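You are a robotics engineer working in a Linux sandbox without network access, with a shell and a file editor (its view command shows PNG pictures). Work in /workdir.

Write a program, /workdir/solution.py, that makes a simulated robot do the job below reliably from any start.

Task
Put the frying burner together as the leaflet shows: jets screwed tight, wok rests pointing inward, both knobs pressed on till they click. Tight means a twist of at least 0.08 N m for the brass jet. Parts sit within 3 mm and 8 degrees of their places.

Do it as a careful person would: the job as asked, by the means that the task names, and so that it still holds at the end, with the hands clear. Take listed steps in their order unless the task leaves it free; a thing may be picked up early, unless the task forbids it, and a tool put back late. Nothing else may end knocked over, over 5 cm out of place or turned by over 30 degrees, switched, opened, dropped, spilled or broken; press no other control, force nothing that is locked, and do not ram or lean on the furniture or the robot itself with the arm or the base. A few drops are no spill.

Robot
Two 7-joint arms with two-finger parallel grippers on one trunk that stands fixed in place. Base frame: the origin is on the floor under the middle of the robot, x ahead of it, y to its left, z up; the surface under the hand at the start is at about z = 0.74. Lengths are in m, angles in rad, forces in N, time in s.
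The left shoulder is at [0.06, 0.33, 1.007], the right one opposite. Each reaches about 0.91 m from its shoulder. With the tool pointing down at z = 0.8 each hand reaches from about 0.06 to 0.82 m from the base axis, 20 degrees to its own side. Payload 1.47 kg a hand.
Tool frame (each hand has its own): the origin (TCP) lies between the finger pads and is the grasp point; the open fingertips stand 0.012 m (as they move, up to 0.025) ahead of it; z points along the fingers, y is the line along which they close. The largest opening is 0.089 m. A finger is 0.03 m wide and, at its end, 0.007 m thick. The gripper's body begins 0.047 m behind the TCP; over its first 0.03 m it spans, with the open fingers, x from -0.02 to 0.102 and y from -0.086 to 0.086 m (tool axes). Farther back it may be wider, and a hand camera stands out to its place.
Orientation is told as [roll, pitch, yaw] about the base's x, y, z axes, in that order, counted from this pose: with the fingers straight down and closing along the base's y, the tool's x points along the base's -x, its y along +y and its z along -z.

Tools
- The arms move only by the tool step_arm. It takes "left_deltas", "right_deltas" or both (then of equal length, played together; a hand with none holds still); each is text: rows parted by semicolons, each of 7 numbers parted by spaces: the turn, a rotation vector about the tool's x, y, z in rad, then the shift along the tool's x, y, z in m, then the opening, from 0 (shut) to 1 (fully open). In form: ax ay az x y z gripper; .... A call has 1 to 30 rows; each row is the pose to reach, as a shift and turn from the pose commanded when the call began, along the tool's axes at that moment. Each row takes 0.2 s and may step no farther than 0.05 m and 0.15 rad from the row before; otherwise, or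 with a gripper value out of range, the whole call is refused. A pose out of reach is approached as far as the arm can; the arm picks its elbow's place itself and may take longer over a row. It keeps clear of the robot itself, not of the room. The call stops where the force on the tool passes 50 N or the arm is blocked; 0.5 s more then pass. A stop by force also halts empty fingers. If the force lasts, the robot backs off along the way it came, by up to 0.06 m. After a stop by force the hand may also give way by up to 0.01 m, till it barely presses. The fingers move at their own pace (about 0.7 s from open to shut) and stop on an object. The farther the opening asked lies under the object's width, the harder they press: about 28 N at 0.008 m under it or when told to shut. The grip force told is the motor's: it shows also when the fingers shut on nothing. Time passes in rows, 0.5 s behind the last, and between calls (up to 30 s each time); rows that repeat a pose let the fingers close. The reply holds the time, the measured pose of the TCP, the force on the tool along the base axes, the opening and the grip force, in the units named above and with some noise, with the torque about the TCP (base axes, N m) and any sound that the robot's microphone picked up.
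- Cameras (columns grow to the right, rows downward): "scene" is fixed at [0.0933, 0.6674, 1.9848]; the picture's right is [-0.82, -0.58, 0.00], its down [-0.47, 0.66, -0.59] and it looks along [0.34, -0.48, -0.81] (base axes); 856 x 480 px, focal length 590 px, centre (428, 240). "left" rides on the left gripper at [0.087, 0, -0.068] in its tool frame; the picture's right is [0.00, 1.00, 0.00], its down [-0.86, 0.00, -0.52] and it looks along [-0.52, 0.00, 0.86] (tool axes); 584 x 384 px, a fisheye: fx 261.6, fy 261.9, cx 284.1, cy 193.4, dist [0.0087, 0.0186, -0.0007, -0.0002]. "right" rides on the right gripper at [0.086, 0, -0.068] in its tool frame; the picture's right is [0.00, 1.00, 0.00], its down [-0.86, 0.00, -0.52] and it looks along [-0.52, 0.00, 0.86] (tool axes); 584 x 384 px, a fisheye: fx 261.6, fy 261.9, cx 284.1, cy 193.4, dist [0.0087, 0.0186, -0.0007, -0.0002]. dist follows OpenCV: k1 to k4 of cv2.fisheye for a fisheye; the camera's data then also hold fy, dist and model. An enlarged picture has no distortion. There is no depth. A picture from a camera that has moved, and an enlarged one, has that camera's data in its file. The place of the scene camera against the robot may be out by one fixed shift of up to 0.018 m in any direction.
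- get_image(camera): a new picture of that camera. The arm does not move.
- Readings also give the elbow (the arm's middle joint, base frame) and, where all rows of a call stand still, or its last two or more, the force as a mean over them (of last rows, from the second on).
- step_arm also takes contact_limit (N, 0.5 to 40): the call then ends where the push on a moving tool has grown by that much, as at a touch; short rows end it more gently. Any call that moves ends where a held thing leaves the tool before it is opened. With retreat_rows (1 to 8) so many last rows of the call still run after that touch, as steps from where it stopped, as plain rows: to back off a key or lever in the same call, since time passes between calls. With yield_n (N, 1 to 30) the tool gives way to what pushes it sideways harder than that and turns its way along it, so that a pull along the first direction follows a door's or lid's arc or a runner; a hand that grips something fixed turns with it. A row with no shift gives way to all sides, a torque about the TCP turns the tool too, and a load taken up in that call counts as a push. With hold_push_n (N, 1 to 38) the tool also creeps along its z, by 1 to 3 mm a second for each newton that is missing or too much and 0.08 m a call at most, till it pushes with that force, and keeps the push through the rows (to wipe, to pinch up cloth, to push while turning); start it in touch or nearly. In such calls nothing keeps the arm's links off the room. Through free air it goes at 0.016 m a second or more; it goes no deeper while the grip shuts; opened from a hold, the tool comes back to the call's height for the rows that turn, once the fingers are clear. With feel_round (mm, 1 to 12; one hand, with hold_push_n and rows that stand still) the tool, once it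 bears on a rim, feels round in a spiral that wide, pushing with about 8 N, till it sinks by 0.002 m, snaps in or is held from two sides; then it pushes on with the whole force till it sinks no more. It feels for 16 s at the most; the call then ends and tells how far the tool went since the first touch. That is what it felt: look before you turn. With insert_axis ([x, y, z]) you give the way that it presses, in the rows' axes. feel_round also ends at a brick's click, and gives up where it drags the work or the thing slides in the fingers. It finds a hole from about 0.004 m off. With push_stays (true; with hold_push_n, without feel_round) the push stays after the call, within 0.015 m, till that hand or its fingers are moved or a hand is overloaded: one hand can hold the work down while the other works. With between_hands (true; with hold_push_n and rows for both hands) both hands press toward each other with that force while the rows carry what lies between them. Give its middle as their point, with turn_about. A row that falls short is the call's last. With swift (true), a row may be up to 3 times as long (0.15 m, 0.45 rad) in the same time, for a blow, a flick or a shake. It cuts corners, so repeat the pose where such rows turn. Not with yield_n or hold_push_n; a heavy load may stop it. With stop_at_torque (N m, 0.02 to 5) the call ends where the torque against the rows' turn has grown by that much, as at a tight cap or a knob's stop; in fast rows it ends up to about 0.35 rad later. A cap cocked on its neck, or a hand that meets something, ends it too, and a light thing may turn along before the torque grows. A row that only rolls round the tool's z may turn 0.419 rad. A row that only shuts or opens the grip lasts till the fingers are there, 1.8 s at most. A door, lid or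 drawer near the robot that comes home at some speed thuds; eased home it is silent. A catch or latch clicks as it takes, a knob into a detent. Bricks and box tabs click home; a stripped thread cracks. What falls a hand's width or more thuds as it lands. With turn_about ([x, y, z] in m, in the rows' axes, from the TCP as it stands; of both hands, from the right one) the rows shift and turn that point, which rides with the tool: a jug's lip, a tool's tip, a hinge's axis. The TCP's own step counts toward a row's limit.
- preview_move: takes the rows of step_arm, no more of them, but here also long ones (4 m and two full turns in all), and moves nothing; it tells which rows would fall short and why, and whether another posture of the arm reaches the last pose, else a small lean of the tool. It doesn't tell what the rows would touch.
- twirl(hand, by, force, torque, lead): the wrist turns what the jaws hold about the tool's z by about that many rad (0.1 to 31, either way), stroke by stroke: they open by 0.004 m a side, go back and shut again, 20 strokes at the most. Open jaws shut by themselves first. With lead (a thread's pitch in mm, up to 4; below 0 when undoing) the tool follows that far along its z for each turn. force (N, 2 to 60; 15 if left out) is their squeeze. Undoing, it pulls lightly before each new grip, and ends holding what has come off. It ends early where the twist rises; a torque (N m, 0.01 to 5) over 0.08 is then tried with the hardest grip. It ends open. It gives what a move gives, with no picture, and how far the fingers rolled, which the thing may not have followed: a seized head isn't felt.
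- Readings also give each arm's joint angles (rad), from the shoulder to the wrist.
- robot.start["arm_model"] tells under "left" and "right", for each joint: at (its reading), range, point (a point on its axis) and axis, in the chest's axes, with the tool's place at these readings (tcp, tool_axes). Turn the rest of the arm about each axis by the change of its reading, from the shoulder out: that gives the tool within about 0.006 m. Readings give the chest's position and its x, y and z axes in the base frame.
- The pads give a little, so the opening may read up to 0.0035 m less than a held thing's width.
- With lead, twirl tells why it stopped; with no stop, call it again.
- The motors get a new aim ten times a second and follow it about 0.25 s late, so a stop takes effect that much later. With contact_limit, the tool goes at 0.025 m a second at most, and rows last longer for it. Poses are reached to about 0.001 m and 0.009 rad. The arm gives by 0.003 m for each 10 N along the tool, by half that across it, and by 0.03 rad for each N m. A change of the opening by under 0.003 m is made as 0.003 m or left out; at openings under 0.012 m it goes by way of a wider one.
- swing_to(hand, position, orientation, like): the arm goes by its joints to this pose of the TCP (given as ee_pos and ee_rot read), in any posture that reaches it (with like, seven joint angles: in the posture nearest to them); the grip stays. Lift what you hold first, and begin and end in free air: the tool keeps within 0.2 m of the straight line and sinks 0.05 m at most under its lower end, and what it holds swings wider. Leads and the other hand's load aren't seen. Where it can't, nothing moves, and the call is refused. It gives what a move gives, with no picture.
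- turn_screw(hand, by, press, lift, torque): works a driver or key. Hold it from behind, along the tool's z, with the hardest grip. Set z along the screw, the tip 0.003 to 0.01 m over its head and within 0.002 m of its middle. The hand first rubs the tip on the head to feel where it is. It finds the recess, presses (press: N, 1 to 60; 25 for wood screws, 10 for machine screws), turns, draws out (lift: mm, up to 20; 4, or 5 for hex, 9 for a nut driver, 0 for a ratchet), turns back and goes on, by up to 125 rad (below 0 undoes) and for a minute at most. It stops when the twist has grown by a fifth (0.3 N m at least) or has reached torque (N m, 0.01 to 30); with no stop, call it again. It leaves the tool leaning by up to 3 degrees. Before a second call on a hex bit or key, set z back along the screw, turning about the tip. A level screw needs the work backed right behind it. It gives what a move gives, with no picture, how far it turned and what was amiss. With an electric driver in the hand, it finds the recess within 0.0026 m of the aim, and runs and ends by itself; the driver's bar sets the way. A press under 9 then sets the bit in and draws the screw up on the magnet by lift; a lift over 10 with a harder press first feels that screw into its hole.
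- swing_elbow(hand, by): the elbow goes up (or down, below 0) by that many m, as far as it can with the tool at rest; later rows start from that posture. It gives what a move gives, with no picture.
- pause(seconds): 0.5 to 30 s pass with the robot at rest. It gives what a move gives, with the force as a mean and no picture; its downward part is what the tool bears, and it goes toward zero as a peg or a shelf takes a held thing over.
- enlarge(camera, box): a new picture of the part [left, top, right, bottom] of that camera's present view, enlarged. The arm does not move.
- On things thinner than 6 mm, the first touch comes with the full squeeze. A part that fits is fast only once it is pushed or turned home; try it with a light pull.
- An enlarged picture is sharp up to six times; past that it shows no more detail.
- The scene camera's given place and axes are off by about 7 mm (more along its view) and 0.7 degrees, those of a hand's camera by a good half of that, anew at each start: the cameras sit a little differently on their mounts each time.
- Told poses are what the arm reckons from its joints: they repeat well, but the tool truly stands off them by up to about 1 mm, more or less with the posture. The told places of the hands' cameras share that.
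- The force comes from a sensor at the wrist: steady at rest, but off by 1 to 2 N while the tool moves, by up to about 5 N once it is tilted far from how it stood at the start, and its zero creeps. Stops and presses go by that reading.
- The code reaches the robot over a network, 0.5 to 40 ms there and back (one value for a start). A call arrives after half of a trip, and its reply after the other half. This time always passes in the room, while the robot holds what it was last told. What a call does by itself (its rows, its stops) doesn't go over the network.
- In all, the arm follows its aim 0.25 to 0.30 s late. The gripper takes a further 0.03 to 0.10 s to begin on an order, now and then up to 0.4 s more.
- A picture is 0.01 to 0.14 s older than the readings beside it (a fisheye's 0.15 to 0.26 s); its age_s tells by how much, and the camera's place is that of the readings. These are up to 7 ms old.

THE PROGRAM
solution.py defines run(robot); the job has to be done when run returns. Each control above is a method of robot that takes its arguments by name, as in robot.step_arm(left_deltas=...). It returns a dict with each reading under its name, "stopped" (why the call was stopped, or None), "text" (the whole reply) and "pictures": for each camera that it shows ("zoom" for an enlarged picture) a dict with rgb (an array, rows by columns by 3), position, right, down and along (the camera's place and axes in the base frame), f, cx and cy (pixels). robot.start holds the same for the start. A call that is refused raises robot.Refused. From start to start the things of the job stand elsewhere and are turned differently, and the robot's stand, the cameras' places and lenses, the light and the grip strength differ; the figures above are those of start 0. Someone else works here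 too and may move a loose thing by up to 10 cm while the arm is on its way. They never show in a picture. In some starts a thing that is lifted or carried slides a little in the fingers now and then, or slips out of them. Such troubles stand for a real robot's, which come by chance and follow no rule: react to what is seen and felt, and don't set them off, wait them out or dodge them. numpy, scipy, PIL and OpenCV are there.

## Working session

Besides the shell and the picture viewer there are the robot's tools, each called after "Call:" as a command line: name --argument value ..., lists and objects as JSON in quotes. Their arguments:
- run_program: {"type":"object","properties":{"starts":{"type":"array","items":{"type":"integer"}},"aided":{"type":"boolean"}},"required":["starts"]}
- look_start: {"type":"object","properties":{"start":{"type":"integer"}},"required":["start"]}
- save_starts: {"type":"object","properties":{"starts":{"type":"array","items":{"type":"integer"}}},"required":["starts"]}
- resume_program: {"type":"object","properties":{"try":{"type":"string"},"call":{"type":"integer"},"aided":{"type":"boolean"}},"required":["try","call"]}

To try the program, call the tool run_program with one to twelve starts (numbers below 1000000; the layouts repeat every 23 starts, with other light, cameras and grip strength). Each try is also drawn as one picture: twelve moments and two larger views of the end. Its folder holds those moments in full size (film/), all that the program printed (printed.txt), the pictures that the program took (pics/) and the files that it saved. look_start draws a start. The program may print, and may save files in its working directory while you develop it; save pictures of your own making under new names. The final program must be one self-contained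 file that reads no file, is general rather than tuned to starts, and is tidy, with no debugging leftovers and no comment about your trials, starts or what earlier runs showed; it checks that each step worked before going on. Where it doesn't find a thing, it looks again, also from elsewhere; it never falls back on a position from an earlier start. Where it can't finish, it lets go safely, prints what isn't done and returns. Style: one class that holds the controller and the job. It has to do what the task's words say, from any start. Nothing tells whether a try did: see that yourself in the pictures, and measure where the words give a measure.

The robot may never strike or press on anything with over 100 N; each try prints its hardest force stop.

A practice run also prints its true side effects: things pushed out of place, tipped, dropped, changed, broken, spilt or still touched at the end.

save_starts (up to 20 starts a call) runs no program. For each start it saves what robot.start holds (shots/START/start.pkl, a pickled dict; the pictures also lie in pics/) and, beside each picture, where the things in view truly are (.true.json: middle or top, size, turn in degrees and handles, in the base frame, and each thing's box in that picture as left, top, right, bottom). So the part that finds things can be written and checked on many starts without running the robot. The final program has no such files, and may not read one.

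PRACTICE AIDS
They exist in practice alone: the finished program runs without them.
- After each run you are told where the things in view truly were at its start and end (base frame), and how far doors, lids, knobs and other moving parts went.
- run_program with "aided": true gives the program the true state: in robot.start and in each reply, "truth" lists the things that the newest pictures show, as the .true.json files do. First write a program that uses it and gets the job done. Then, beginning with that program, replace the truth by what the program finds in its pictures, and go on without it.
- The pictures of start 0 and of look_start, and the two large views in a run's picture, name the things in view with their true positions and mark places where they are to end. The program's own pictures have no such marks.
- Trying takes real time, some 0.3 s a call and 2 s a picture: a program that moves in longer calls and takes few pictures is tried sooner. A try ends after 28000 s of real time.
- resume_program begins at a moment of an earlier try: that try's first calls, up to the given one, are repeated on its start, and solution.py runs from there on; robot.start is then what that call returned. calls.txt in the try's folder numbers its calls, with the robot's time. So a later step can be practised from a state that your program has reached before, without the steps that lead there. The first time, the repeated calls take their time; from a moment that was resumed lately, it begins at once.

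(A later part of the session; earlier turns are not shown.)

```bash
cd /workdir && cat dev/src/70_handle* dev/src/80_job* dev/src/99_run*
```

```text
    # ------------------------------------------------------------------ handling a part

    def forget(self, thing):
        self.things = [other for other in self.things if other is not thing]

    def relocate(self, thing, pose):
        """Gives a thing a new pose; what is fitted to it goes along."""
        change, thing.pose = pose @ np.linalg.inv(thing.pose), pose
        for other in self.things:
            if other.host is thing:
                self.relocate(other, change @ other.pose)

    def measure(self, thing, views, span=0.0, slack=(0.003, 0.003, 0, 0, 0, 0.1), axes=None):
        """Corrects a thing's pose if the views show it near there; tells how well they do."""
        shape, pose, others = thing.shape, thing.pose, self.around(thing)
        if span:
            turns = np.arange(6) * np.pi / 18 if thing.kind == 'jet' and pose[2, 2] > UPRIGHT else [0]
            wide = [view for view in views if view.fisheye is not None]
            pose = self.sweep(shape, [pose @ self.frame(yaw=turn) for turn in turns], wide, others, span, MM)[0]
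        pose = self.fit(shape, pose, views, others, slack, (2, 1.5, 1, 0.7), axes)
        merit = self.agreement(shape, pose, views, others)[0] * FAINT.get(thing.kind, 1)
        self.log_fit(thing, pose, views, merit)  # DEV
        if merit > LIKELY:
            self.relocate(thing, pose)
        return merit

    def inspect(self, part, views):
        """Measures a loose part, trying other ways to lie where there is doubt; tells how well it is seen."""
        merit = self.measure(part, views, span=0.008)
        if merit < CERTAIN or part.pose[2, 2] < UPRIGHT:
            self.forget(part)
            found = self.recognise(part.kind, np.r_[self.middle(part)[:2], self.lowest(part)], views[:1], True)
            rival = self.measure(found, views) if found.merit > LIKELY else 0
            self.things.append(part)
            if rival > max(merit + 0.08, LIKELY):
                part.pose, merit = found.pose, rival
        return merit

    def lose(self, part, why, nearby=True):
        """Gives up a part's pose: it has to be looked for."""
        self.forget(part)
        self.lost = self.middle(part) if nearby else None
        raise RuntimeError(f'the {part.kind} {why}')

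    def miss(self, part, why):
        """Gives up a part that may never have been there; a doubtful one is looked for everywhere."""
        self.missed.append(part)
        self.lose(part, why, part.merit > SURE)

    def follow(self, part, before, pose):
        """A tool pose that was meant for a part's earlier pose, moved along with the part."""
        if THINGS[part.kind][1] == 24 and abs(before[2, 2]) > UPRIGHT:
            return self.shifted(pose, *(part.pose - before)[:3, 3])
        return self.alike(part.kind, part.pose)[0] @ np.linalg.inv(self.alike(part.kind, before)[0]) @ pose

    def overlap(self, part, tool, width, gap):
        """How far the fingertips reach below a part's top."""
        return self.corners(part)[:, 2].max() - self.apply(tool, self.hull(width, gap)[0])[:, 2].min()

    def approach(self, plan, clearance):
        """Looks at a part from close by; tells the tool's pose for the grip, if the plan still holds."""
        hand, part, width, before = plan.hand, plan.part, plan.grip.width, plan.part.pose
        if not self.travel(hand, self.shifted(plan.take, z=clearance + 0.02), width + 2 * plan.take_gap):
            raise RuntimeError(f'the hand did not get to the {part.kind}')
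        views = self.look(hand, self.corners(part))
        if self.inspect(part, views) < LIKELY:
            self.miss(part, 'is not where it was')
        grip = self.follow(part, before, plan.take)
        shift, turn = np.linalg.norm(self.difference(plan.take, grip).reshape(2, 3), axis=1)
        if shift > 0.02 or turn > 0.2 or abs(part.pose[2, 2] - before[2, 2]) > 0.05:
            return None
        for other in self.loose():
            if other is not part and np.linalg.norm(self.middle(other) - self.middle(part)) < 0.09:
                self.measure(other, views[:1], span=0.003, slack=(0.002, 0.002, 0, 0, 0, 0.03))
        crowding = self.crowding(self.relief(), self.shifted(grip, z=MM)[None], width, plan.take_gap - 0.7 * MM)
        return grip if np.isfinite(crowding[0]) else None

    def take(self, plan):
        """Grips a part as planned; tells whether the plan still held."""
        hand, part, width = plan.hand, plan.part, plan.grip.width
        clearance = self.overlap(part, plan.take, width, plan.take_gap)
        grip = self.approach(plan, clearance)
        if grip is None:
            return False
        self.move(hand, self.shifted(grip, z=clearance + 0.003), stride=0.01, contact_limit=5)
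        short, before = self.lower(hand, grip), part.pose
        merit = self.measure(part, [self.snap(hand)], span=0.003)
        if short > 0.0025 or merit < LIKELY or np.linalg.norm((part.pose - before)[:3, 3]) > 0.003:
            self.rise(hand, clearance + 0.02)
            self.lose(part, 'is not between the fingers')
        self.held_width = self.set_fingers(hand, 0)
        self.log('gripped', part.kind, self.held_width, self.now[hand + '_finger_force'], short * 1000)  # DEV
        if self.held_width < 0.002 or abs(self.held_width - width) > 0.004 and not plan.grip.makeshift:
            self.set_fingers(hand, width + 2 * plan.take_gap)
            self.rise(hand, clearance + 0.02)
            self.lose(part, 'was not gripped')
        part.pose = self.shifted(part.pose, *(self.tool(hand) - grip)[:3, 3] @ np.outer(grip[:3, 1], grip[:3, 1]))
        self.measure(part, self.look(hand, self.corners(part)), slack=(0.0015, 0.0015, 0, 0, 0, 0.05))
        self.held, self.in_hand = part, np.linalg.inv(self.tool(hand)) @ part.pose
        return True

    def gauge(self, hand, views):
        """Measures how the held part sits in the fingers now: as before, slid down, or else swivelled."""
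        part, tool, turns = self.held, self.tool(hand), np.arange(-4, 5) * 0.06
        axes = self.frame(self.apply(tool, (0, 0, 0.018)), self.yaw_of(tool))
        swivels = [axes @ self.frame(pitch=turn) @ np.linalg.inv(axes) @ part.pose for turn in turns]
        slides = self.block(np.arange(-5, 6) * MM, [0], np.arange(-12, 3) * MM) @ axes[:3, :3].T
        scores = np.array([self.agreement(part.shape, pose, views[:1], self.around(part), slides, 1)
                           for pose in swivels])
        swivel, slide = np.unravel_index(scores.argmax(), scores.shape)
        guesses = [(part.pose, 0.0002, 0),
                   *((self.shifted(part.pose, z=-drop * MM), 0.0015, 0.035) for drop in (3, 6, 9)),
                   (self.shifted(swivels[swivel], *slides[slide]), 0.0015, 0.06 + 0.5 * abs(turns[swivel]))]
        results = []
        for part.pose, sag, doubt in guesses:
            merit = self.measure(part, views, slack=(0.001, 0.0005, sag, 0.01, 0.03, 0.03), axes=axes)
            results.append((merit - doubt, part.pose))
        merit, part.pose = max(results, key=lambda result: result[0])
        self.log('gauged', np.array([r[0] for r in results]), self.true_error(part.kind, part.pose))  # DEV
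        self.in_hand = np.linalg.inv(tool) @ part.pose
        return merit

    def release(self, hand, gap):
        """Lets go of the held part and lifts the hand clear of it."""
        part, self.held = self.held, None
        self.set_fingers(hand, self.held_width + 2 * gap)
        self.rise(hand, self.overlap(part, self.tool(hand), self.held_width, gap) + 0.02)

    def tool_for(self, goal, near):
        """The tool's pose that brings the held part into a goal pose, or into the like of it that
        takes the least turn from a given tool pose."""
        goals = self.alike(self.held.kind, goal)
        if THINGS[self.held.kind][1] == 24:
            goals = np.array([goal @ self.frame(yaw=turn) for turn in np.radians(np.arange(360))])
        tools = goals @ np.linalg.inv(self.in_hand)
        return tools[np.argmax((tools[:, :3, :3] * near[:3, :3]).sum((1, 2)))]

    def settled(self, part):
        """The pose in which a part that was just let go comes to rest on the table."""
        poses = [self.frame((*self.middle(part)[:2], self.table), yaw) @ resting
                 for resting, yaw in product(self.resting_poses(part.kind), np.radians(np.arange(0, 360, 2)))]
        weights = (0.01, 0.01, 1) if THINGS[part.kind][1] == 24 else 1
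        return max(poses, key=lambda pose: (pose[:3, :3] * part.pose[:3, :3] * weights).sum())

    def check_lying(self, hand, part):
        """Looks how a part has come to rest on the table."""
        part.pose = self.settled(part)
        merit = self.inspect(part, self.look(hand, self.corners(part)))
        self.log('put down', part.kind, merit, part.pose[:3, 3] * 1000, part.pose[2, 2])  # DEV
        if merit < LIKELY:
            self.lose(part, 'did not stay where it was put')

    def drag(self, plan):
        """Sets the shut fingertips on a part and draws it along."""
        hand, part = plan.hand, plan.part
        touch = self.approach(plan, self.overlap(part, plan.take, 0, plan.take_gap))
        if touch is None:
            return
        self.set_fingers(hand, 0)
        if not -0.01 < self.lower(hand, touch, 0.012) < 0.002:
            self.rise(hand)
            self.miss(part, 'is not felt where it seems to be')
        start = self.shifted(self.aim[hand], z=-0.001)
        self.move(hand, start, self.shifted(start, *(plan.leave - plan.take)[:3, 3]), stride=0.004, contact_limit=12)
        part.pose = self.shifted(part.pose, *(self.aim[hand] - start)[:2, 3])
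        self.rise(hand)
        self.check_lying(hand, part)

    def put_down(self, plan):
        """Moves the held part to the plan's place on the table, sliding it there if that is planned."""
        hand, part = plan.hand, self.held
        if plan.slide:
            goal = self.shifted(self.aim[hand], *(plan.leave - plan.take)[:3, 3])
            self.move(hand, goal, stride=0.004, contact_limit=18)
        else:
            goal = self.tool_for(plan.leave @ np.linalg.inv(plan.grip.pose), plan.leave)
            if not self.travel(hand, self.shifted(goal, z=0.015)):
                raise RuntimeError(f'the {part.kind} did not get to a free place')
            self.lower(hand, goal, 0.006)
        self.release(hand, plan.leave_gap)
        self.check_lying(hand, part)

    def insert(self, plan, seat):
        """Carries the held part over its seat, lines it up by sight and lowers it in."""
        hand, part, down = plan.hand, self.held, (0, 0, -1)
        if not self.travel(hand, self.shifted(self.tool_for(self.seat_pose(seat), plan.leave), z=HOVER)):
            raise RuntimeError(f'the {part.kind} did not get to its seat')
        for _ in range(3):
            seated = self.apply(self.seat_pose(seat), part.shape.corners)
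            views = self.look(hand, np.vstack([self.corners(part), seated]))
            if self.gauge(hand, views) < LIKELY:
                raise RuntimeError(f'the {part.kind} has shifted in the fingers')
            self.measure_host(seat, views)
            goal = self.tool_for(self.seat_pose(seat), plan.leave)
            self.move(hand, self.shifted(goal, z=seat.depth + 0.004), stride=0.005, settle=1, contact_limit=5)
            first = short = self.lower(hand, goal, 0.002)
            self.log('lowered', part.kind, short * 1000, (self.tool(hand) - goal)[:2, 3] * 1000)  # DEV
            if seat.proud + 0.003 < short < seat.depth + SLIDE:
                short = self.lower(hand, goal, 0.002)
                self.log('again', part.kind, short * 1000, (self.tool(hand) - goal)[:2, 3] * 1000)  # DEV
            if seat.proud + 0.003 < short < seat.depth + SLIDE:
                axis = np.round(self.tool(hand)[:3, :3].T @ down, 4).tolist()
                self.play(hand, [self.aim[hand]] * 3, hold_push_n=8, feel_round=3, insert_axis=axis)
                short = self.tool(hand)[2, 3] - goal[2, 3]
                self.log('felt', part.kind, short * 1000, (self.tool(hand) - goal)[:2, 3] * 1000)  # DEV
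            if short < seat.proud + SEATED or short < seat.depth and first - short > 0.7 * (seat.depth - seat.proud):
                part.pose = self.shifted(self.seat_pose(seat), z=seat.proud)
                return self.release(hand, plan.leave_gap)
            self.rise(hand, HOVER - short)
        raise RuntimeError(f'the {part.kind} does not go into its seat')

    def set_aside(self):
        """Puts the held part down on a free place as it is held, and lets go."""
        hand, part, relief = self.active, self.held, self.relief()
        as_held = self.on_level(part.shape, part.pose)
        for spot in self.free_spots(part):
            tools = np.array([self.frame(spot, yaw) @ as_held @ np.linalg.inv(self.in_hand) for yaw in ALL_ROUND])
            costs = self.crowding(relief, self.shifted(tools, z=0.005), self.held_width, 0.005)
            costs += self.strain(hand, relief, tools)
            if np.isfinite(costs.min()) and self.travel(hand, self.shifted(tools[costs.argmin()], z=0.03)):
                break
        self.lower(hand, self.aim[hand], self.lowest(part) - self.table + 0.01)
        self.release(hand, 0.005)

    # ------------------------------------------------------------------ the job

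    def leaflet_steps(self):
        """The seats in the leaflet's order.  Each has a pose on the base or on the head, the depth
        to which its part goes over or into it, and how far the part stands proud till it is fastened."""
        def seat(kind, on, pose, depth, proud=0.0):
            return Record(kind=kind, on=on, pose=pose, depth=depth, proud=proud, host=None, part=None,
                          fast=False, done=False)

        deck = self.frame((0, 0, DECK))
        stud, socket = self.frame((STUD_CIRCLE, 0, 0.014)), self.frame((SOCKET_CIRCLE, 0, DECK), np.pi)
        return [seat('seal', 'base', deck, 0.0215),
                seat('head', 'base', deck @ self.frame((0, 0, 0.008), np.pi / 6), 0.0135),
                *(seat('jet', 'head', self.frame(yaw=k * np.pi / 3) @ stud, 0.012, 0.0033) for k in (0, 5, 1, 4, 2, 3)),
                seat('spreader', 'head', self.frame((0, 0, 0.036)), 0.016),
                seat('shield', 'base', deck, 0.012),
                *(seat('rest', 'base', self.frame(yaw=k * np.pi / 4) @ socket, 0.012) for k in (1, 7, 3, 5)),
                *(seat(kind, 'base', self.frame((*at, 0.036)), 0.018, 0.0018) for kind, at in STEMS.items())]

    @staticmethod
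    def seat_pose(seat):
        return seat.host.pose @ seat.pose

    def head_turn(self, head):
        """How far the head is turned from the middle of its play on the post."""
        return self.wrap(self.yaw_of(head.pose) - self.yaw_of(self.base) - np.pi / 6, np.pi / 3)

    def find_turn(self, head, views):
        """Finds how the head is turned within its play, by its studs and the jets on them."""
        angles = np.arange(-0.15, 0.151, 0.01) - self.head_turn(head)
        turns = np.array([head.pose @ self.frame(yaw=angle) @ np.linalg.inv(head.pose) for angle in angles])
        wide, scores = [view for view in views if view.fisheye is not None], 0
        for seat in (seat for seat in self.seats if seat.kind == 'jet'):
            mark, pose = ('nozzle', seat.part.pose) if seat.part else ('stud', head.pose @ seat.pose)
            shifts = (turns @ pose - pose)[:, :3, 3]
            scores += self.agreement(self.shapes[mark], pose, wide, self.around(None), shifts, 1)
        self.log('turn', scores.argmax() - 15, 'was', self.head_turn(head) * 100, scores.max())  # DEV
        if scores.max() > CERTAIN:
            self.relocate(head, turns[scores.argmax()] @ head.pose)

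    def measure_host(self, seat, views):
        """Measures the base or the head anew, as this hand sees it from here."""
        if seat.on == 'head':
            self.find_turn(seat.host, views)
            return self.measure(seat.host, views, slack=(0.001, 0.001, 0, 0, 0, 0.03))
        axes = self.frame(self.seat_pose(seat)[:3, 3])
        return self.measure(seat.host, views, slack=(0.001, 0.001, 0, 0, 0, 0.002), axes=axes)

    def sits(self, seat, views, least=LIKELY):
        """Measures the part in a seat; tells whether it is seen there, level and no prouder than it should be."""
        part, proud = seat.part, 0 if seat.fast else seat.proud
        part.pose = self.shifted(self.seat_pose(seat), z=proud)
        self.measure_host(seat, views)
        part.merit = self.measure(part, views, span=0.002 * (part.kind == 'jet'),
                                  slack=(0.0007, 0.0007, 0.004, 0.03, 0.03, 0.1), axes=part.pose)
        error = (part.pose - self.seat_pose(seat))[:3, 3]
        self.log('seated', part.kind, part.merit, error * 1000, np.degrees(np.arccos(min(part.pose[2, 2], 1))))  # DEV
        astray = np.hypot(*error[:2]) > 0.0025 or error[2] > proud + SEATED
        if part.merit < least or astray or part.pose[2, 2] < np.cos(0.09):
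            return False
        part.pose = self.frame(self.seat_pose(seat)[:3, 3] + (0, 0, proud), self.yaw_of(part.pose))
        if part.kind != 'jet':
            part.pose = self.shifted(part.pose, *error[:2])
        return True

    def check_seated(self, seat):
        """Makes sure by a look, and in doubt by looks from all round, that a part sits in its seat."""
        part = seat.part
        if not (self.sits(seat, self.look(self.active, self.corners(part)))
                or self.sits(seat, self.look_round(self.corners(part)))):
            seat.part, seat.fast, part.host = None, False, None
            if part.merit < LIKELY:
                self.lose(part, 'is not in its seat')
            raise RuntimeError(f'the {part.kind} does not sit right')

    def bring(self, seat):
        """Makes one move that takes a loose part into a seat or nearer to that."""
        goals = self.alike(seat.kind, self.seat_pose(seat))
        loose = [thing for thing in self.loose() if thing.kind == seat.kind]
        if self.lost is not None or not loose:
            place, self.lost = self.lost, None
            return self.search(seat, place)
        if len(loose) > 1:
            loose.sort(key=lambda part: (self.lowest(part) < self.table + DECK / 2, part.pose[2, 2] < UPRIGHT,
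                                         self.prospect(part, part.pose, goals)))
        plans = next(filter(None, (self.next_moves(part, goals) for part in loose)), None)
        plans = plans or self.freeing_moves(loose[0])
        if not plans:
            self.miss(loose[0], 'cannot be gripped where it seems to be')
        plan, part = plans[0], plans[0].part
        self.log_plan(plan)  # DEV
        self.attempt = [(plan.hand, plan.take), (plan.hand, plan.leave)]
        self.use(plan.hand)
        if not plan.grip.width:
            return self.drag(plan)
        if not self.take(plan):
            return
        if plan.relay or plan.slide:
            return self.put_down(plan)
        self.insert(plan, seat)
        part.pose, part.host, seat.part = self.shifted(self.seat_pose(seat), z=seat.proud), seat.host, part

    def recover(self):
        """After a setback: empties the hand."""
        part, hand = self.held, self.active
        if part and self.now[hand + '_width'] > 0.5 * self.held_width:
            self.set_aside()
        if part:
            self.held, self.lost = None, self.middle(part)
            self.forget(part)

    def fill(self, seat):
        """Fits and fastens one part; tells whether that was done."""
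        seat.host = next(thing for thing in self.fixtures + self.things if thing.kind == seat.on)
        for _ in range(ROUNDS):
            try:
                self.recover()
                if seat.part is None:
                    self.bring(seat)
                    continue
                self.check_seated(seat)
                if seat.proud and not seat.fast:
                    (self.screw if seat.kind == 'jet' else self.press)(seat.part, seat)
                    seat.fast = True
                    self.check_seated(seat)
                if seat.kind == 'jet' and all(other.fast for other in self.seats if other.kind == 'jet'):
                    with suppress(RuntimeError):
                        self.square_head(seat)
                return True
            except Exception as setback:
                self.log_trouble(setback)  # DEV
                print(f'Setback: {setback}.')
                self.log('SETBACK', setback)  # DEV
                self.shunned, self.attempt = self.shunned + self.attempt, []
                if all(thing is not seat.part for thing in self.things):
                    seat.part = None
        return False

    def finish(self):
        """Empties the hand and takes it clear of the burner."""
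        for _ in range(2):
            with suppress(RuntimeError, self.robot.Refused):
                self.recover()
        if self.active:
            with suppress(RuntimeError, self.robot.Refused):
                self.park(self.active)

    def run(self):
        """Does the leaflet's steps in their order, and tells what is left undone."""
        try:
            self.survey()
            for seat in self.seats:
                self.log('==== seat', seat.kind)  # DEV
                seat.done = self.fill(seat)
                if not seat.done and seat.kind not in ('seal', 'head'):  # DEV
                    continue  # DEV
                if not seat.done:
                    break
        except Exception as trouble:
            self.log_trouble(trouble)  # DEV
            print(f'Stopped: {trouble}.')
        self.finish()
        undone = [seat.kind for seat in self.seats if not seat.done]
        print('Not done: ' + ', '.join(undone) + '.' if undone else 'The burner is put together.')


def run(robot):
    with suppress(Watchdog):  # DEV
        return BurnerJob(robot).run()  # DEV
    return  # DEV
    BurnerJob(robot).run()
```

```bash
cd /workdir && cat dev/t_stuck.py && cat dev/t_prop4.py && cat dev/exp3.py && cat dev/src/90_dev.py && cat dev/lg.sh
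```

```text
from replay import *
TRUE={12:('jet',(.734,-.104,.801)),16:('jet',(.68,-.165,.748)),19:('jet',(.659,-.216,.748)),17:('jet',(.597,-.183,.805)),15:('spreader',(.698,-.051,.812)),
      21:('spreader',(.634,-.057,.816)),14:('rest',(.702,-.037,.848)),18:('rest',(.69,.116,.817))}
def load(s):
    r=Run('022',s); t0=[float(l.split()[0]) for l in r.lines if 'TEST drop' in l][-1]
    t1=[float(l.split()[0]) for l in r.lines if ' things ' in l and float(l.split()[0])>t0]; t1=t1[0] if t1 else t0+25
    return r,[v for t in r.T[(r.T>t0)&(r.T<=t1+.1)] for v in r.views(t,.0887)[1]],t0
if __name__=='__main__':
    ims=[]
    for s,(kind,p) in TRUE.items():
        r,views,t0=load(s); j=r.j; p=np.array(p); v=j.best_views(views[::2],p-(0,0,.015),j.fixtures)[0]
        u=j.project(v,p[None])[0]; im=cv2.getRectSubPix(bgr(v,.7),(120,100),(float(u[0]),float(u[1]))); ims.append(cv2.resize(im,None,fx=2.7,fy=2.7,interpolation=cv2.INTER_CUBIC))
        print(s,[re.sub(r'(things \d+).*; ',r'\1 ',l).strip()[:70] for l in r.lines if l and float(l.split()[0])>t0 and re.search(' things | plan ',l)][:4])
    mont(ims,'/tmp/stuck.png',4,1,list(TRUE))
from t_prop import *
def setup(s):
    j,views,kind,p,near=get(s); j.memo={}; j.shunned=[]; j.active='right'
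    part=j.thing(kind,pickle.load(open(f'/workdir/dev/pose{s}.pkl','rb')))
    if np.linalg.norm(mid(j,kind,part.pose)-p)>0.01:
        out=propped(j,kind,p-(0,0,.015),views); part.pose=max(out,key=lambda o:o[0])[2]; pickle.dump(part.pose,open(f'/workdir/dev/pose{s}.pkl','wb'))
    j.things=j.things+[part]
    seat=next(x for x in j.seats if x.kind==kind and x.part is None); seat.host=next(t for t in j.fixtures+j.things if t.kind==seat.on)
    return j,part,j.alike(kind,j.seat_pose(seat))
tilt = lambda p: round(np.degrees(np.arccos(min(1, -p[2, 2]))))
if __name__=='__main__':
  for s in map(int,sys.argv[1:]):
    j,part,goals=setup(s); t=time.time()
    plans=j.next_moves(part,goals) or j.freeing_moves(part)
    print(s,part.kind,'axes z',part.pose[2,:3].round(2),'wayout',j.way_out(part) is not None,f'{time.time()-t:.0f}s',len(plans),[(p.hand,'relay'*p.relay,'mk'*p.grip.makeshift,round(p.cost,1),p.grip.width,tilt(p.take),tilt(p.leave),round(p.grip.cost,2),((p.take[:3,3]-j.middle(part))*1000).round(),((p.leave-p.take)[:3,3]*1000).round()) for p in plans[:1]],flush=True)


import os
START = int(os.getcwd().split('start')[-1]) if 'start' in os.getcwd() else -1
RNG = np.random.default_rng(abs(START))
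CASES = {0: 0, 1: 0, 3: 1, 7: 1, 8: START % 2, 9: 0, 10 + START % 2: 1, 12 + START % 2: 1 - START % 2, 14: 0, 15: 1}
_steps = BurnerJob.leaflet_steps
BurnerJob.leaflet_steps = lambda self: [s for k, s in enumerate(_steps(self)) if k in CASES and not setattr(s, 'case', CASES[k])]
BurnerJob.LIMIT = 58 * 60
BurnerJob.square_head = lambda self, seat: None
def find_turn(self, head, views, _old=BurnerJob.find_turn):
    seats = self.seats
    self.seats = seats + [s for k, s in enumerate(_steps(self)) if k not in CASES and s.kind == 'jet']
    _old(self, head, views)
    self.seats = seats
BurnerJob.find_turn = find_turn
_insert = BurnerJob.insert
def insert(self, plan, seat):
    if not seat.case:
        return _insert(self, plan, seat)
    seat.case, hand = 0, plan.hand
    goal = self.shifted(self.tool_for(self.seat_pose(seat), plan.leave), z=HOVER)
    way = (self.aim[hand] - goal)[:2, 3]
    goal = self.shifted(goal, *way / np.linalg.norm(way) * min(RNG.uniform(0.015, 0.11), np.linalg.norm(way)))
    self.pass_over(hand, goal, None)
    self.log('TEST drop', self.held.kind, (self.middle(self.held) - self.base[:3, 3]) * 1000)
    for other in self.loose():
        if other.kind == seat.kind and other is not self.held:
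            other.host = self.fixtures[1]
    self.set_fingers(hand, self.held_width + 0.02)
    self.set_fingers(hand, 0)
    self.held_width = 1
    raise RuntimeError('TEST')
BurnerJob.insert = insert
_fill = BurnerJob.fill
def fill(self, seat):
    done = _fill(self, seat)
    self.log('FILLED', seat.kind, done)
    for t in self.things:
        if t.host is self.fixtures[1]:
            t.host = None
    return done
BurnerJob.fill = fill

    # ---- development only
    NAMES = {'jet': 'brass jet', 'rest': 'wok rest', 'seal': 'fibre seal', 'head': 'burner head', 'spreader': 'flame spreader',
             'shield': 'wind shield', 'red knob': 'red valve knob', 'black knob': 'black valve knob'}
    calls, fits, logfile, keep = 0, 0, None, True

    def log(self, *what):
        import time
        if BurnerJob.logfile is None:
            BurnerJob.logfile, BurnerJob.t0 = open('log.txt', 'w'), time.time()
        def f(v):
            if isinstance(v, (float, np.floating)):
                return f'{v:.4g}'
            if isinstance(v, np.ndarray):
                return '[' + ' '.join(f'{x:.1f}' if abs(v).max() > 1 else f'{x:.2f}' for x in v.ravel()) + ']'
            return str(v)

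    LIMIT = 100 * 60

    def log_trouble(self, trouble):
        import traceback
        if type(trouble) is not RuntimeError:
            self.log('BUG', traceback.format_exc())
            print('BUG', repr(trouble))

    def log_call(self, control, arguments, reply):
        import time
        if self.logfile and time.time() - BurnerJob.t0 > self.LIMIT:
            self.log('WATCHDOG')
            print('WATCHDOG')
            raise Watchdog
        if control in ('step_arm',):
            h = 'left' if 'left_deltas' in arguments else 'right'
            extra = [l for l in reply['text'].split('\n') if not l.startswith(('left_', 'right_', 't:', 'chest', 'truth')) and 'allow a turn' not in l]
            opts = {k: v for k, v in arguments.items() if 'deltas' not in k}
            self.log('   .', h[0], arguments[h + '_deltas'].count(';') + 1, opts or '', np.array(reply[h + '_ee_pos']) * 1000,
                     'F', reply[h + '_contact_force'], 'Tz', reply[h + '_wrist_torque'][2], 'w', reply[h + '_width'],
                     'j3', reply[h + '_joint angles'][2], ' | '.join(extra).replace("; the commanded pose now lies on the row's line, as far along as the tool got", '')
                     .replace('the force on the tool changed by as much as was asked', 'TOUCH')[:400])

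    def true_error(self, kind, pose):
        shape = self.shapes[kind]
        c = self.apply(pose, (shape.corners.min(0) + shape.corners.max(0)) / 2)
        m = [x for x in self.now.get('truth') or [] if x['name'] == self.NAMES.get(kind)]
        if not m:
            return ''
        x = min(m, key=lambda x: np.linalg.norm(c - x['centre']))
        return 'true-est ' + ' '.join(f'{v:.0f}' for v in (x['centre'] - c) * 1000) + f" tilt {x.get('tilt')}"

    def log_fit(self, thing, pose, views, merit):
        BurnerJob.fits += 1
        d = np.r_[(pose - thing.pose)[:3, 3] * 1000, np.degrees(Rotation.from_matrix(pose[:3, :3] @ thing.pose[:3, :3].T).as_rotvec())]
        self.log(f'  fit{self.fits:03d}', thing.kind + '*' * (thing is self.held), f'{merit:.2f}', 'moved', ' '.join(f'{v:.1f}' for v in d), self.true_error(thing.kind, pose))
        if self.keep and not (thing is self.held and merit < 0.4):
            import os
            os.makedirs('fits', exist_ok=True)
            v = views[-1]
            im = np.uint8(255 * (v.rgb[:, :, ::-1] / 255.) ** 0.7).copy()
            for u in self.project(v, self.apply(pose, self.outline(v, thing.shape, pose, self.around(thing))[0])):
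                cv2.circle(im, (int(u[0] * 16), int(u[1] * 16)), 12, (0, 255, 0), -1, cv2.LINE_AA, 4)
            cv2.imwrite(f'fits/{self.fits:03d}.jpg', im)

    def log_things(self):
        self.log('things', len(self.things), '; '.join(f"{t.kind} {t.merit:.2f} {t.pose[0, 3]:.3f} {t.pose[1, 3]:.3f} {t.pose[2, 3]:.3f}" + ('' if t.pose[2, 2] > .98 else ' LYING')
                                                        for t in self.things if t.host is None))

    def log_plan(self, plan):
        tilt = lambda p: round(np.degrees(np.arccos(min(1, -p[2, 2]))))
        self.log('plan', plan.part.kind, plan.hand, 'relay' * plan.relay + 'slide' * plan.slide + 'DRAG' * (not plan.grip.width), 'makeshift' * plan.grip.makeshift, plan.cost, 'tilts', tilt(plan.take), tilt(plan.leave),
                 'w', plan.grip.width, 'gaps', plan.take_gap, plan.leave_gap, plan.take[:3, 3] * 1000, plan.leave[:3, 3] * 1000)
#!/bin/bash
# lg.sh RUN START from to [all]
awk -v a=$3 -v b=$4 '$1>=a && $1<=b' /workdir/runs/$1_start$2/log.txt | { [ -n "$5" ] && cat || grep -v "   \. "; } | sed -e "s/{'swift': True}/sw/; s/{'contact_limit': \([0-9]*\)}/cl\1/; s/true-est/te/; s/stopped in row/stop/; s/(left hand)//; s/(right hand)//; s/  */ /g" | cut -c1-${W:-135}
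```

```bash
cd /workdir && cat dev/src/20_move.py dev/src/40_fit.py
```

```text
    # ------------------------------------------------------------------ moving the arms

    def call(self, control, **arguments):
        """Works one of the robot's controls and keeps its readings."""
        reply = getattr(self.robot, control)(**arguments)
        self.now.update(reply)
        if self.held:
            self.held.pose = self.tool(self.active) @ self.in_hand
        self.log_call(control, arguments, reply)  # DEV
        return reply

    def tool(self, hand):
        """The tool's pose by the latest reading, in the frame that both hands agree on."""
        roll, pitch, yaw = self.now[hand + '_ee_rot']
        return self.frame(self.now[hand + '_ee_pos'] + self.offset[hand], yaw, pitch, roll) @ TOOL_DOWN

    def arm_state(self, hand, poses):
        """The arm at these tool poses, its elbow raised: the wrist's place, distance and heading from the
        shoulder, how plainly it is bent downward, and the last joint's turn from the middle of its range."""
        axis = poses[..., :3, 2]
        forearm = flange = poses[..., :3, 3] - WRIST_BEHIND * axis - self.shoulder[hand]
        for _ in range(3):
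            aside = forearm - (forearm * axis).sum(-1, keepdims=True) * axis
            wrist = flange - WRIST_ASIDE * aside / (np.linalg.norm(aside, axis=-1, keepdims=True) + 1e-9)
            stretch, heading = np.linalg.norm(wrist, axis=-1), np.arctan2(wrist[..., 1], wrist[..., 0])
            fold = np.arccos(np.clip((FOREARM ** 2 + stretch ** 2 - UPPER_ARM ** 2) / (2 * FOREARM * stretch), -1, 1))
            slope = np.arcsin(wrist[..., 2] / stretch) - fold - FOREARM_CRANK
            forearm = np.stack([np.cos(slope) * np.cos(heading), np.cos(slope) * np.sin(heading), np.sin(slope)], -1)
        outward = axis[..., 0] * np.cos(heading) + axis[..., 1] * np.sin(heading)
        return Record(wrist=wrist + self.shoulder[hand], stretch=stretch, heading=heading,
                      bend=np.sin(slope) * outward - np.cos(slope) * axis[..., 2],
                      turn=np.arctan2(*((aside * poses[..., :3, k]).sum(-1) for k in (1, 0))))

    def coordinates(self, hand, pose, present=False):
        """Place, yaw, pitch and roll of a tool pose; the yaw has no jump within the last joint's range."""
        roll, pitch, yaw = Rotation.from_matrix((pose @ TOOL_DOWN)[:3, :3]).as_euler('xyz')
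        arm = self.arm_state(hand, pose)
        turn = SIDE[hand] * self.now[hand + '_joint angles'][6] if present else arm.turn
        near = arm.heading + SIDE[hand] * np.pi + turn
        return np.r_[pose[:3, 3], near + self.wrap(yaw - near), pitch, roll]

    def path(self, hand, goals, stride, swing):
        """Poses along straight lines through the goals; the wrist turns the way that its range allows."""
        here, poses = self.coordinates(hand, self.aim[hand], present=True), []
        for goal in goals:
            there = self.coordinates(hand, goal)
            if abs(self.wrap(there[3] - here[3])) < 0.1 and np.linalg.norm(there[:2] - here[:2]) < 0.03:
                there[3] = here[3] + self.wrap(there[3] - here[3])
            way = there - here
            count = int(max(np.linalg.norm(way[:3]) / stride, np.abs(way[3:]).sum() / swing)) + 1
            for t in np.arange(1, count + 1) / count:
                point = here + t * way
                poses.append(self.frame(point[:3], *point[3:]) @ TOOL_DOWN)
            here = there
        return poses

    def rows(self, hand, poses, widths):
        """Poses and openings in the form that step_arm takes, with no jump in the rotation vector."""
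        rows, last = [], np.zeros(3)
        for pose, width in zip(poses, widths):
            step = self.difference(self.aim[hand], pose)
            other = step[3:] * (1 - 2 * np.pi / max(np.linalg.norm(step[3:]), 1e-9))
            last = min((step[3:], other), key=lambda turn: np.linalg.norm(turn - last))
            rows.append(' '.join(f'{v:.5f}' for v in (*last, *step[:3], np.clip(width / FULL_OPENING, 0, 1))))
        return ';'.join(rows)

    def play(self, hand, poses, widths=None, **options):
        """Runs through the poses; tells whether that went to the end without a stop or a shortfall."""
        widths = [self.opening[hand]] * len(poses) if widths is None else widths
        while poses:
            turned = np.cumsum([np.linalg.norm(self.difference(a, b)[3:])
                                for a, b in zip([self.aim[hand]] + poses[:29], poses)])
            count = len(turned) if options.get('stop_at_torque') else int((turned < 4.4).sum())
            reply = self.call('step_arm', **{hand + '_deltas': self.rows(hand, poses[:count], widths)}, **options)
            self.opening[hand] = widths[count - 1]
            error = self.difference(poses[count - 1], self.tool(hand))
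            if reply['stopped'] or 'hold_push_n' in options or np.linalg.norm(error[:3]) > 0.003:
                self.aim[hand] = self.tool(hand)
            else:
                self.aim[hand] = poses[count - 1] @ self.nudge(0.4 * error)
            if self.held and self.now[hand + '_width'] < 0.5 * self.held_width:
                raise RuntimeError(f'the {self.held.kind} has slipped out of the fingers')
            if reply['stopped'] or np.linalg.norm(error[:3]) > 0.01 or np.linalg.norm(error[3:]) > 0.1:
                return False
            poses, widths = poses[count:], widths[count:]
        return True

    def move(self, hand, *goals, width=None, settle=0, stride=0.045, swing=0.14, **options):
        if width is not None:
            self.opening[hand] = min(width, FULL_OPENING)
        poses = self.path(hand, goals, stride, swing)
        return self.play(hand, poses + poses[-1:] * settle, **options)

    def set_fingers(self, hand, width):
        """Opens or shuts the fingers; tells how wide they then stand."""
        self.opening[hand] = min(width, FULL_OPENING)
        self.play(hand, [self.aim[hand]] * 2)
        return self.now[hand + '_width']

    def down_pose(self, place, yaw, lean=0.0):
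        return self.frame(place, yaw, lean) @ TOOL_DOWN

    def reaches(self, hand, *goals):
        """Asks the robot whether the hand can go through these poses."""
        poses, stride = [self.aim[hand]] * 31, 0.1
        while len(poses) > 30:
            poses, stride = self.path(hand, goals, stride, 4 * stride), 1.3 * stride
        reply = self.robot.preview_move(**{hand + '_deltas': self.rows(hand, poses, [self.opening[hand]] * len(poses))})
        self.log('preview', len(poses), reply['text']) if hand + ' hand would fall short' in reply else 0  # DEV
        return hand + ' hand would fall short' not in reply

    def raise_elbow(self, hand):
        """Keeps the elbow above the line to the wrist, where the joints have most room."""
        heading = self.arm_state(hand, self.tool(hand)).heading
        x, y, _ = self.now[hand + '_elbow'] - self.shoulder[hand]
        if abs(y * np.cos(heading) - x * np.sin(heading)) > 0.05:
            self.call('swing_elbow', hand=hand, by=0.3)
            self.aim[hand] = self.tool(hand)

    def contorted(self, hand):
        """Whether the arm has wound itself out of its usual posture."""
        joints = self.now[hand + '_joint angles']
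        return abs(joints[2]) > 1.5 or abs(joints[4]) > 2.2

    def swing(self, hand, goal):
        """Takes the hand high up and swings the arm by its joints into its usual posture, facing a goal."""
        way, rise = (self.aim[hand][:3, 3] - self.shoulder[hand])[:2], self.table + LOFTY - self.aim[hand][2, 3]
        if rise > 0.05:
            inward = way * min(0.55 / np.linalg.norm(way) - 1, 0)
            self.rise(hand, rise / 3)
            rise = self.table + LOFTY - self.aim[hand][2, 3]
            self.move(hand, self.shifted(self.aim[hand], *inward, rise), stride=0.02)
        arm = self.arm_state(hand, goal)
        heading, turn = float(np.clip(arm.heading, -0.9, 0.9)), float(np.clip(arm.turn, -2.7, 2.7))
        place = self.shoulder[hand][:2] + 0.38 * np.array([np.cos(heading), np.sin(heading)])
        if self.tool(hand)[2, 3] > self.table + LOFTY - 0.1:
            with suppress(self.robot.Refused):
                self.call('swing_to', hand=hand, position=[*place.tolist(), self.table + LOFTY],
                          orientation=[0, 0, self.wrap(heading + np.pi + turn)],
                          like=[-SIDE[hand] * heading, -0.4, 0, 2.2, 0, 1.3, SIDE[hand] * turn])
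                self.log('swung', hand, np.array(self.now[hand + '_joint angles']))  # DEV
        self.aim[hand] = self.tool(hand)

    def arrived(self, hand, goal):
        error = self.difference(goal, self.tool(hand))
        self.log('travel error', error * 1000) if np.abs(error[:3]).max() > 0.004 else 0  # DEV
        return np.linalg.norm(error[:3]) < 0.006 and np.linalg.norm(error[3:]) < 0.04

    def pass_over(self, hand, goal, width):
        """Takes the hand and what it holds up and over all that is in the way, till it is above a pose."""
        start, relief = self.aim[hand], self.relief()
        level = self.shifted(goal, z=start[2, 3] - goal[2, 3])
        openings = self.opening[hand], width or 0.01
        points = np.vstack([np.vstack(self.hull(opening, 0.002)[2:])[::2] for opening in openings])
        if self.held:
            points = np.vstack([points, self.apply(self.in_hand, self.held.shape.points)])
        floor = self.table + (0.08 if np.linalg.norm(level[:3, 3] - start[:3, 3]) > 0.03 and not self.held else 0)
        points = self.spread(np.array(self.path(hand, [level], 0.008, 0.08)), points)
        height = start[2, 3] + self.sunk(np.maximum(relief.wide, floor), points).max() + 0.015
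        up, over = (self.shifted(pose, z=max(height - pose[2, 3], 0)) for pose in (start, goal))
        pace = dict(stride=0.03, swing=0.12) if self.held else dict(stride=0.06, swing=0.28, swift=True)
        if up[2, 3] > start[2, 3] + 0.002 and not (self.move(hand, up, stride=0.02) and self.arrived(hand, up)):
            return False
        self.raise_elbow(hand)
        return self.move(hand, over, width=width, settle=1, **pace) and self.arrived(hand, over)

    def travel(self, hand, goal, width=None):
        """Takes the hand over the things on the table and down into a pose; tells whether it got there."""
        sweep = self.arm_state(hand, goal).heading - self.arm_state(hand, self.aim[hand]).heading
        if self.contorted(hand) or abs(sweep) > 0.5 and self.aim[hand][2, 3] > self.table + LOFTY - 0.02:
            self.swing(hand, goal)
        if not self.pass_over(hand, goal, width) or self.contorted(hand):
            self.swing(hand, goal)
            if not self.pass_over(hand, goal, width):
                return False
        self.raise_elbow(hand)
        if self.aim[hand][2, 3] > goal[2, 3] + 0.002 and not self.move(hand, goal, stride=0.005, contact_limit=8):
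            self.rise(hand)
        return self.arrived(hand, goal)

    def lower(self, hand, goal, beyond=0.0):
        """Goes gently into a pose, or on till something is touched; tells how far above it the hand stays."""
        self.move(hand, self.shifted(goal, z=-beyond), stride=0.004, contact_limit=5)
        return self.tool(hand)[2, 3] - goal[2, 3]

    def rise(self, hand, height=HOVER):
        self.move(hand, self.shifted(self.aim[hand], z=height), stride=0.01)

    def park(self, hand):
        """Takes a hand out of the way."""
        pose = self.down_pose((0.37, 0.54 * SIDE[hand], self.table + LOFTY), SIDE[hand] * 1.2)
        if self.active:
            self.travel(hand, pose, FULL_OPENING)
        else:
            self.swing(hand, pose)

    def use(self, hand):
        """Makes room for this hand."""
        for other in HANDS:
            if self.active is None or self.active == other != hand:
                self.park(other)
        self.active = hand

    # ------------------------------------------------------------------ matching shapes to pictures

    @staticmethod
    def blocked(shape, points, eye):
        """Which points the shape hides from the eye; all in the shape's frame."""
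        way = eye - points
        length = np.linalg.norm(way, axis=1)
        way = way / length[:, None]
        apart = shape.middles - points[:, None]
        along = np.clip((apart * way[:, None]).sum(2), 0, length[:, None])
        near = ((apart - along[..., None] * way[:, None]) ** 2).sum(2) < shape.radii ** 2
        hidden = np.zeros(len(points), bool)
        for k in np.flatnonzero(near.any(0)):
            rays, planes = np.flatnonzero(near[:, k] & ~hidden), shape.planes[k]
            rate = way[rays] @ planes[:, :3].T + 1e-12
            meet = -(points[rays] @ planes[:, :3].T + planes[:, 3] + 2e-5) / rate
            enter = np.where(rate < 0, meet, 3e-4).max(1, initial=3e-4)
            hidden[rays] = enter < np.minimum(np.where(rate > 0, meet, 9).min(1), length[rays])
        return hidden

    def unseen(self, view, points, others=()):
        """Which points lie outside the picture, behind the fingers or behind other things."""
        camera = self.camera(view)
        pixels, sight = self.project(view, points), points - camera[:3, 3]
        hidden = ((pixels < 3) | (pixels > np.array(view.rgb.shape[1::-1]) - 4)).any(1)
        hidden |= sight @ camera[:3, 2] < 0.53 * np.linalg.norm(sight, axis=1)
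        hidden |= self.project(self.lens[view.hand], points, camera)[:, 1] > 350
        if 'fingers' not in view.cache:
            view.cache['fingers'] = self.shape(self.hand_solids(view.width)[1:])
        fingers = Record(shape=view.cache['fingers'], pose=self.shifted(view.tool, *self.offset[view.hand]))
        for other in (fingers, *others):
            inverse = np.linalg.inv(other.pose)
            hidden[~hidden] = self.blocked(other.shape, self.apply(inverse, points[~hidden]),
                                           self.apply(inverse, camera[:3, 3]))
        return hidden

    def outline(self, view, shape, pose, others=(), most=900):
        """The points of a shape's rims and creases that a view shows, with their directions."""
        eye = self.apply(np.linalg.inv(pose), self.camera(view)[:3, 3])
        front_a, front_b = (((eye - shape.points) * face).sum(1) > 0 for face in (shape.face_a, shape.face_b))
        crease = (shape.face_a * shape.face_b).sum(1) < 0.9
        chosen = np.flatnonzero((front_a ^ front_b) | (front_a & front_b & crease))
        chosen = chosen[::len(chosen) // most + 1]
        chosen = chosen[~self.unseen(view, self.apply(pose, shape.points[chosen]), others)]
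        chosen = chosen[~self.blocked(shape, shape.points[chosen], eye)]
        return shape.points[chosen], shape.tangents[chosen]

    def normals(self, view, points, tangents):
        """The pixels of edge points, and the directions across their edges in the picture."""
        pixels = self.project(view, points)
        along = self.project(view, points + 1e-4 * tangents) - pixels
        along /= np.linalg.norm(along, axis=-1, keepdims=True) + 1e-12
        return pixels, along[..., ::-1] * (1, -1)

    @staticmethod
    def sample(image, pixels):
        pixels = np.float32(pixels)
        return cv2.remap(image, pixels[..., 0], pixels[..., 1], cv2.INTER_LINEAR, borderMode=cv2.BORDER_REPLICATE)

    @staticmethod
    def smooth(view):
        if 'smooth' not in view.cache:
            view.cache['smooth'] = cv2.GaussianBlur(np.float32(view.rgb), (0, 0), 1.1 if view.fisheye is None else 0.8)
        return view.cache['smooth']

    def edge_field(self, view, blur=0):
        """For each pixel how surely an edge passes there, as a vector at twice the edge's angle."""
        if blur not in view.cache:
            if blur:
                view.cache[blur] = cv2.GaussianBlur(self.edge_field(view), (0, 0), blur)
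            else:
                down, right = np.gradient(np.log(self.smooth(view) + 25), axis=(0, 1))
                power = (right ** 2 + down ** 2).sum(2, keepdims=True)
                field = np.dstack([(right ** 2 - down ** 2).sum(2), (2 * right * down).sum(2)])
                view.cache[blur] = field / (power + max(6 * np.median(power), 4e-4))
        return view.cache[blur]

    def agreement(self, shape, pose, views, others=(), shifts=((0, 0, 0),), blur=0, most=300):
        """How well the pictures show a shape's edges at a pose, from 0 to 1, for each of some shifts."""
        total, count = np.zeros(len(shifts)), 1e-9
        for view in views:
            points, tangents = self.outline(view, shape, pose, others, most)
            if len(points) > 8:
                points = self.apply(pose, points)
                x, y = self.normals(view, points, tangents @ pose[:3, :3].T)[1].T
                pixels = self.project(view, np.float32(points) + np.float32(shifts)[:, None])
                field = self.sample(self.edge_field(view, blur), pixels)
                total += field[..., 0] @ (x * x - y * y) + field[..., 1] @ (2 * x * y)
                count += len(points)
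        return total / (count + 20)

    def sweep(self, shape, poses, views, others=(), span=0.012, step=0.002, blur=1):
        """The best of some poses, each also shifted over a level grid, and its agreement."""
        line = np.arange(-span, span + step / 2, step)
        shifts = self.block(line, line, [0])
        scores = np.array([self.agreement(shape, pose, views, others, shifts, blur, 160) for pose in poses])
        best, shift = np.unravel_index(scores.argmax(), scores.shape)
        return self.shifted(poses[best], *shifts[shift]), scores.max()

    def find_edges(self, view, points, tangents, reach):
        """The nearest clear edge across each point's own: its pixel, its normal and a weight."""
        pixels, across = self.normals(view, points, tangents)
        steps = np.arange(-reach - 1, reach + 1.01, 0.5)
        line = pixels[:, None] + steps[:, None] * across[:, None]
        along = across[:, None, ::-1] * (1, -1)
        profile = sum(self.sample(self.smooth(view), line + k * along) for k in (-1.5, 0, 1.5)) / 3
        slope = np.linalg.norm(profile[:, 2:] - profile[:, :-2], axis=2) * 100 / (profile[:, 1:-1].mean(2) + 40)
        before, here, after = slope[:, :-2], slope[:, 1:-1], slope[:, 2:]
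        merit = ((here >= before) & (here > after)) * np.minimum(here, 10) * np.exp(-(steps[2:-2] / reach) ** 2)
        best = np.arange(len(points)), merit.argmax(1)
        bend = np.minimum(before[best] - 2 * here[best] + after[best], -1e-6)
        offset = steps[2:-2][best[1]] + np.clip(0.25 * (before[best] - after[best]) / bend, -0.5, 0.5)
        weight = np.clip(here[best] / 8, 0, 1) * (merit[best] > 0) * (here[best] > 1.5)
        return pixels + offset[:, None] * across, across, weight

    def fit(self, shape, pose, views, others=(), slack=(0.01, 0.01, 0, 0, 0, 0.3), reaches=(4, 2, 1),
            axes=None, calibrate=None):
        """Moves a shape till its edges lie on those in the pictures, looking for them within each
        of the reaches (mm) in turn.  The slack tells how far it may shift and turn along the given
        axes (level ones through the shape, if none); with calibrate, that hand's camera moves too."""
        axes = self.frame(self.apply(pose, shape.centre)) if axes is None else axes
        local, mount = np.linalg.inv(axes) @ pose, self.mount_error[calibrate or HANDS[0]]
        slack = np.r_[slack, [0.005] * 3 + [0.01] * 3 if calibrate else [0] * 6]
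        free, state = np.flatnonzero(slack), np.zeros(12)

        def placed(state):
            if calibrate:
                self.mount_error[calibrate] = mount @ self.nudge(state[6:])
            return axes @ self.nudge(state[:6]) @ local

        def misfit(state):
            pose = placed(state)
            return np.concatenate([((self.project(view, self.apply(pose, points)) - pixels) * across).sum(1) / scale
                                   for view, points, scale, pixels, across, _ in matches])

        for reach in reaches:
            pose, matches = placed(state), []
            for view in views:
                points, tangents = self.outline(view, shape, pose, others)
                if len(points) > 8:
                    distance = np.linalg.norm(self.apply(pose, points).mean(0) - view.told[:3, 3])
                    pixels = max(1.5, np.ceil(2 * reach * MM * view.focal[0] / distance) / 2)
                    edges = self.find_edges(view, self.apply(pose, points), tangents @ pose[:3, :3].T, pixels)
                    matches.append((view, points, max(0.4, pixels / 5), *edges))
            for _ in range(4 if matches else 0):
                error = misfit(state)
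                slopes = np.column_stack([(misfit(state + 1e-6 * np.eye(12)[k]) - error) / 1e-6 for k in free])
                weights = 0.1 * np.concatenate([match[-1] for match in matches]) / (1 + error ** 2)
                state[free] -= np.linalg.solve(slopes.T * weights @ slopes + np.diag(slack[free] ** -2.0),
                                               slopes.T * weights @ error + state[free] / slack[free] ** 2)
        return placed(state)
```

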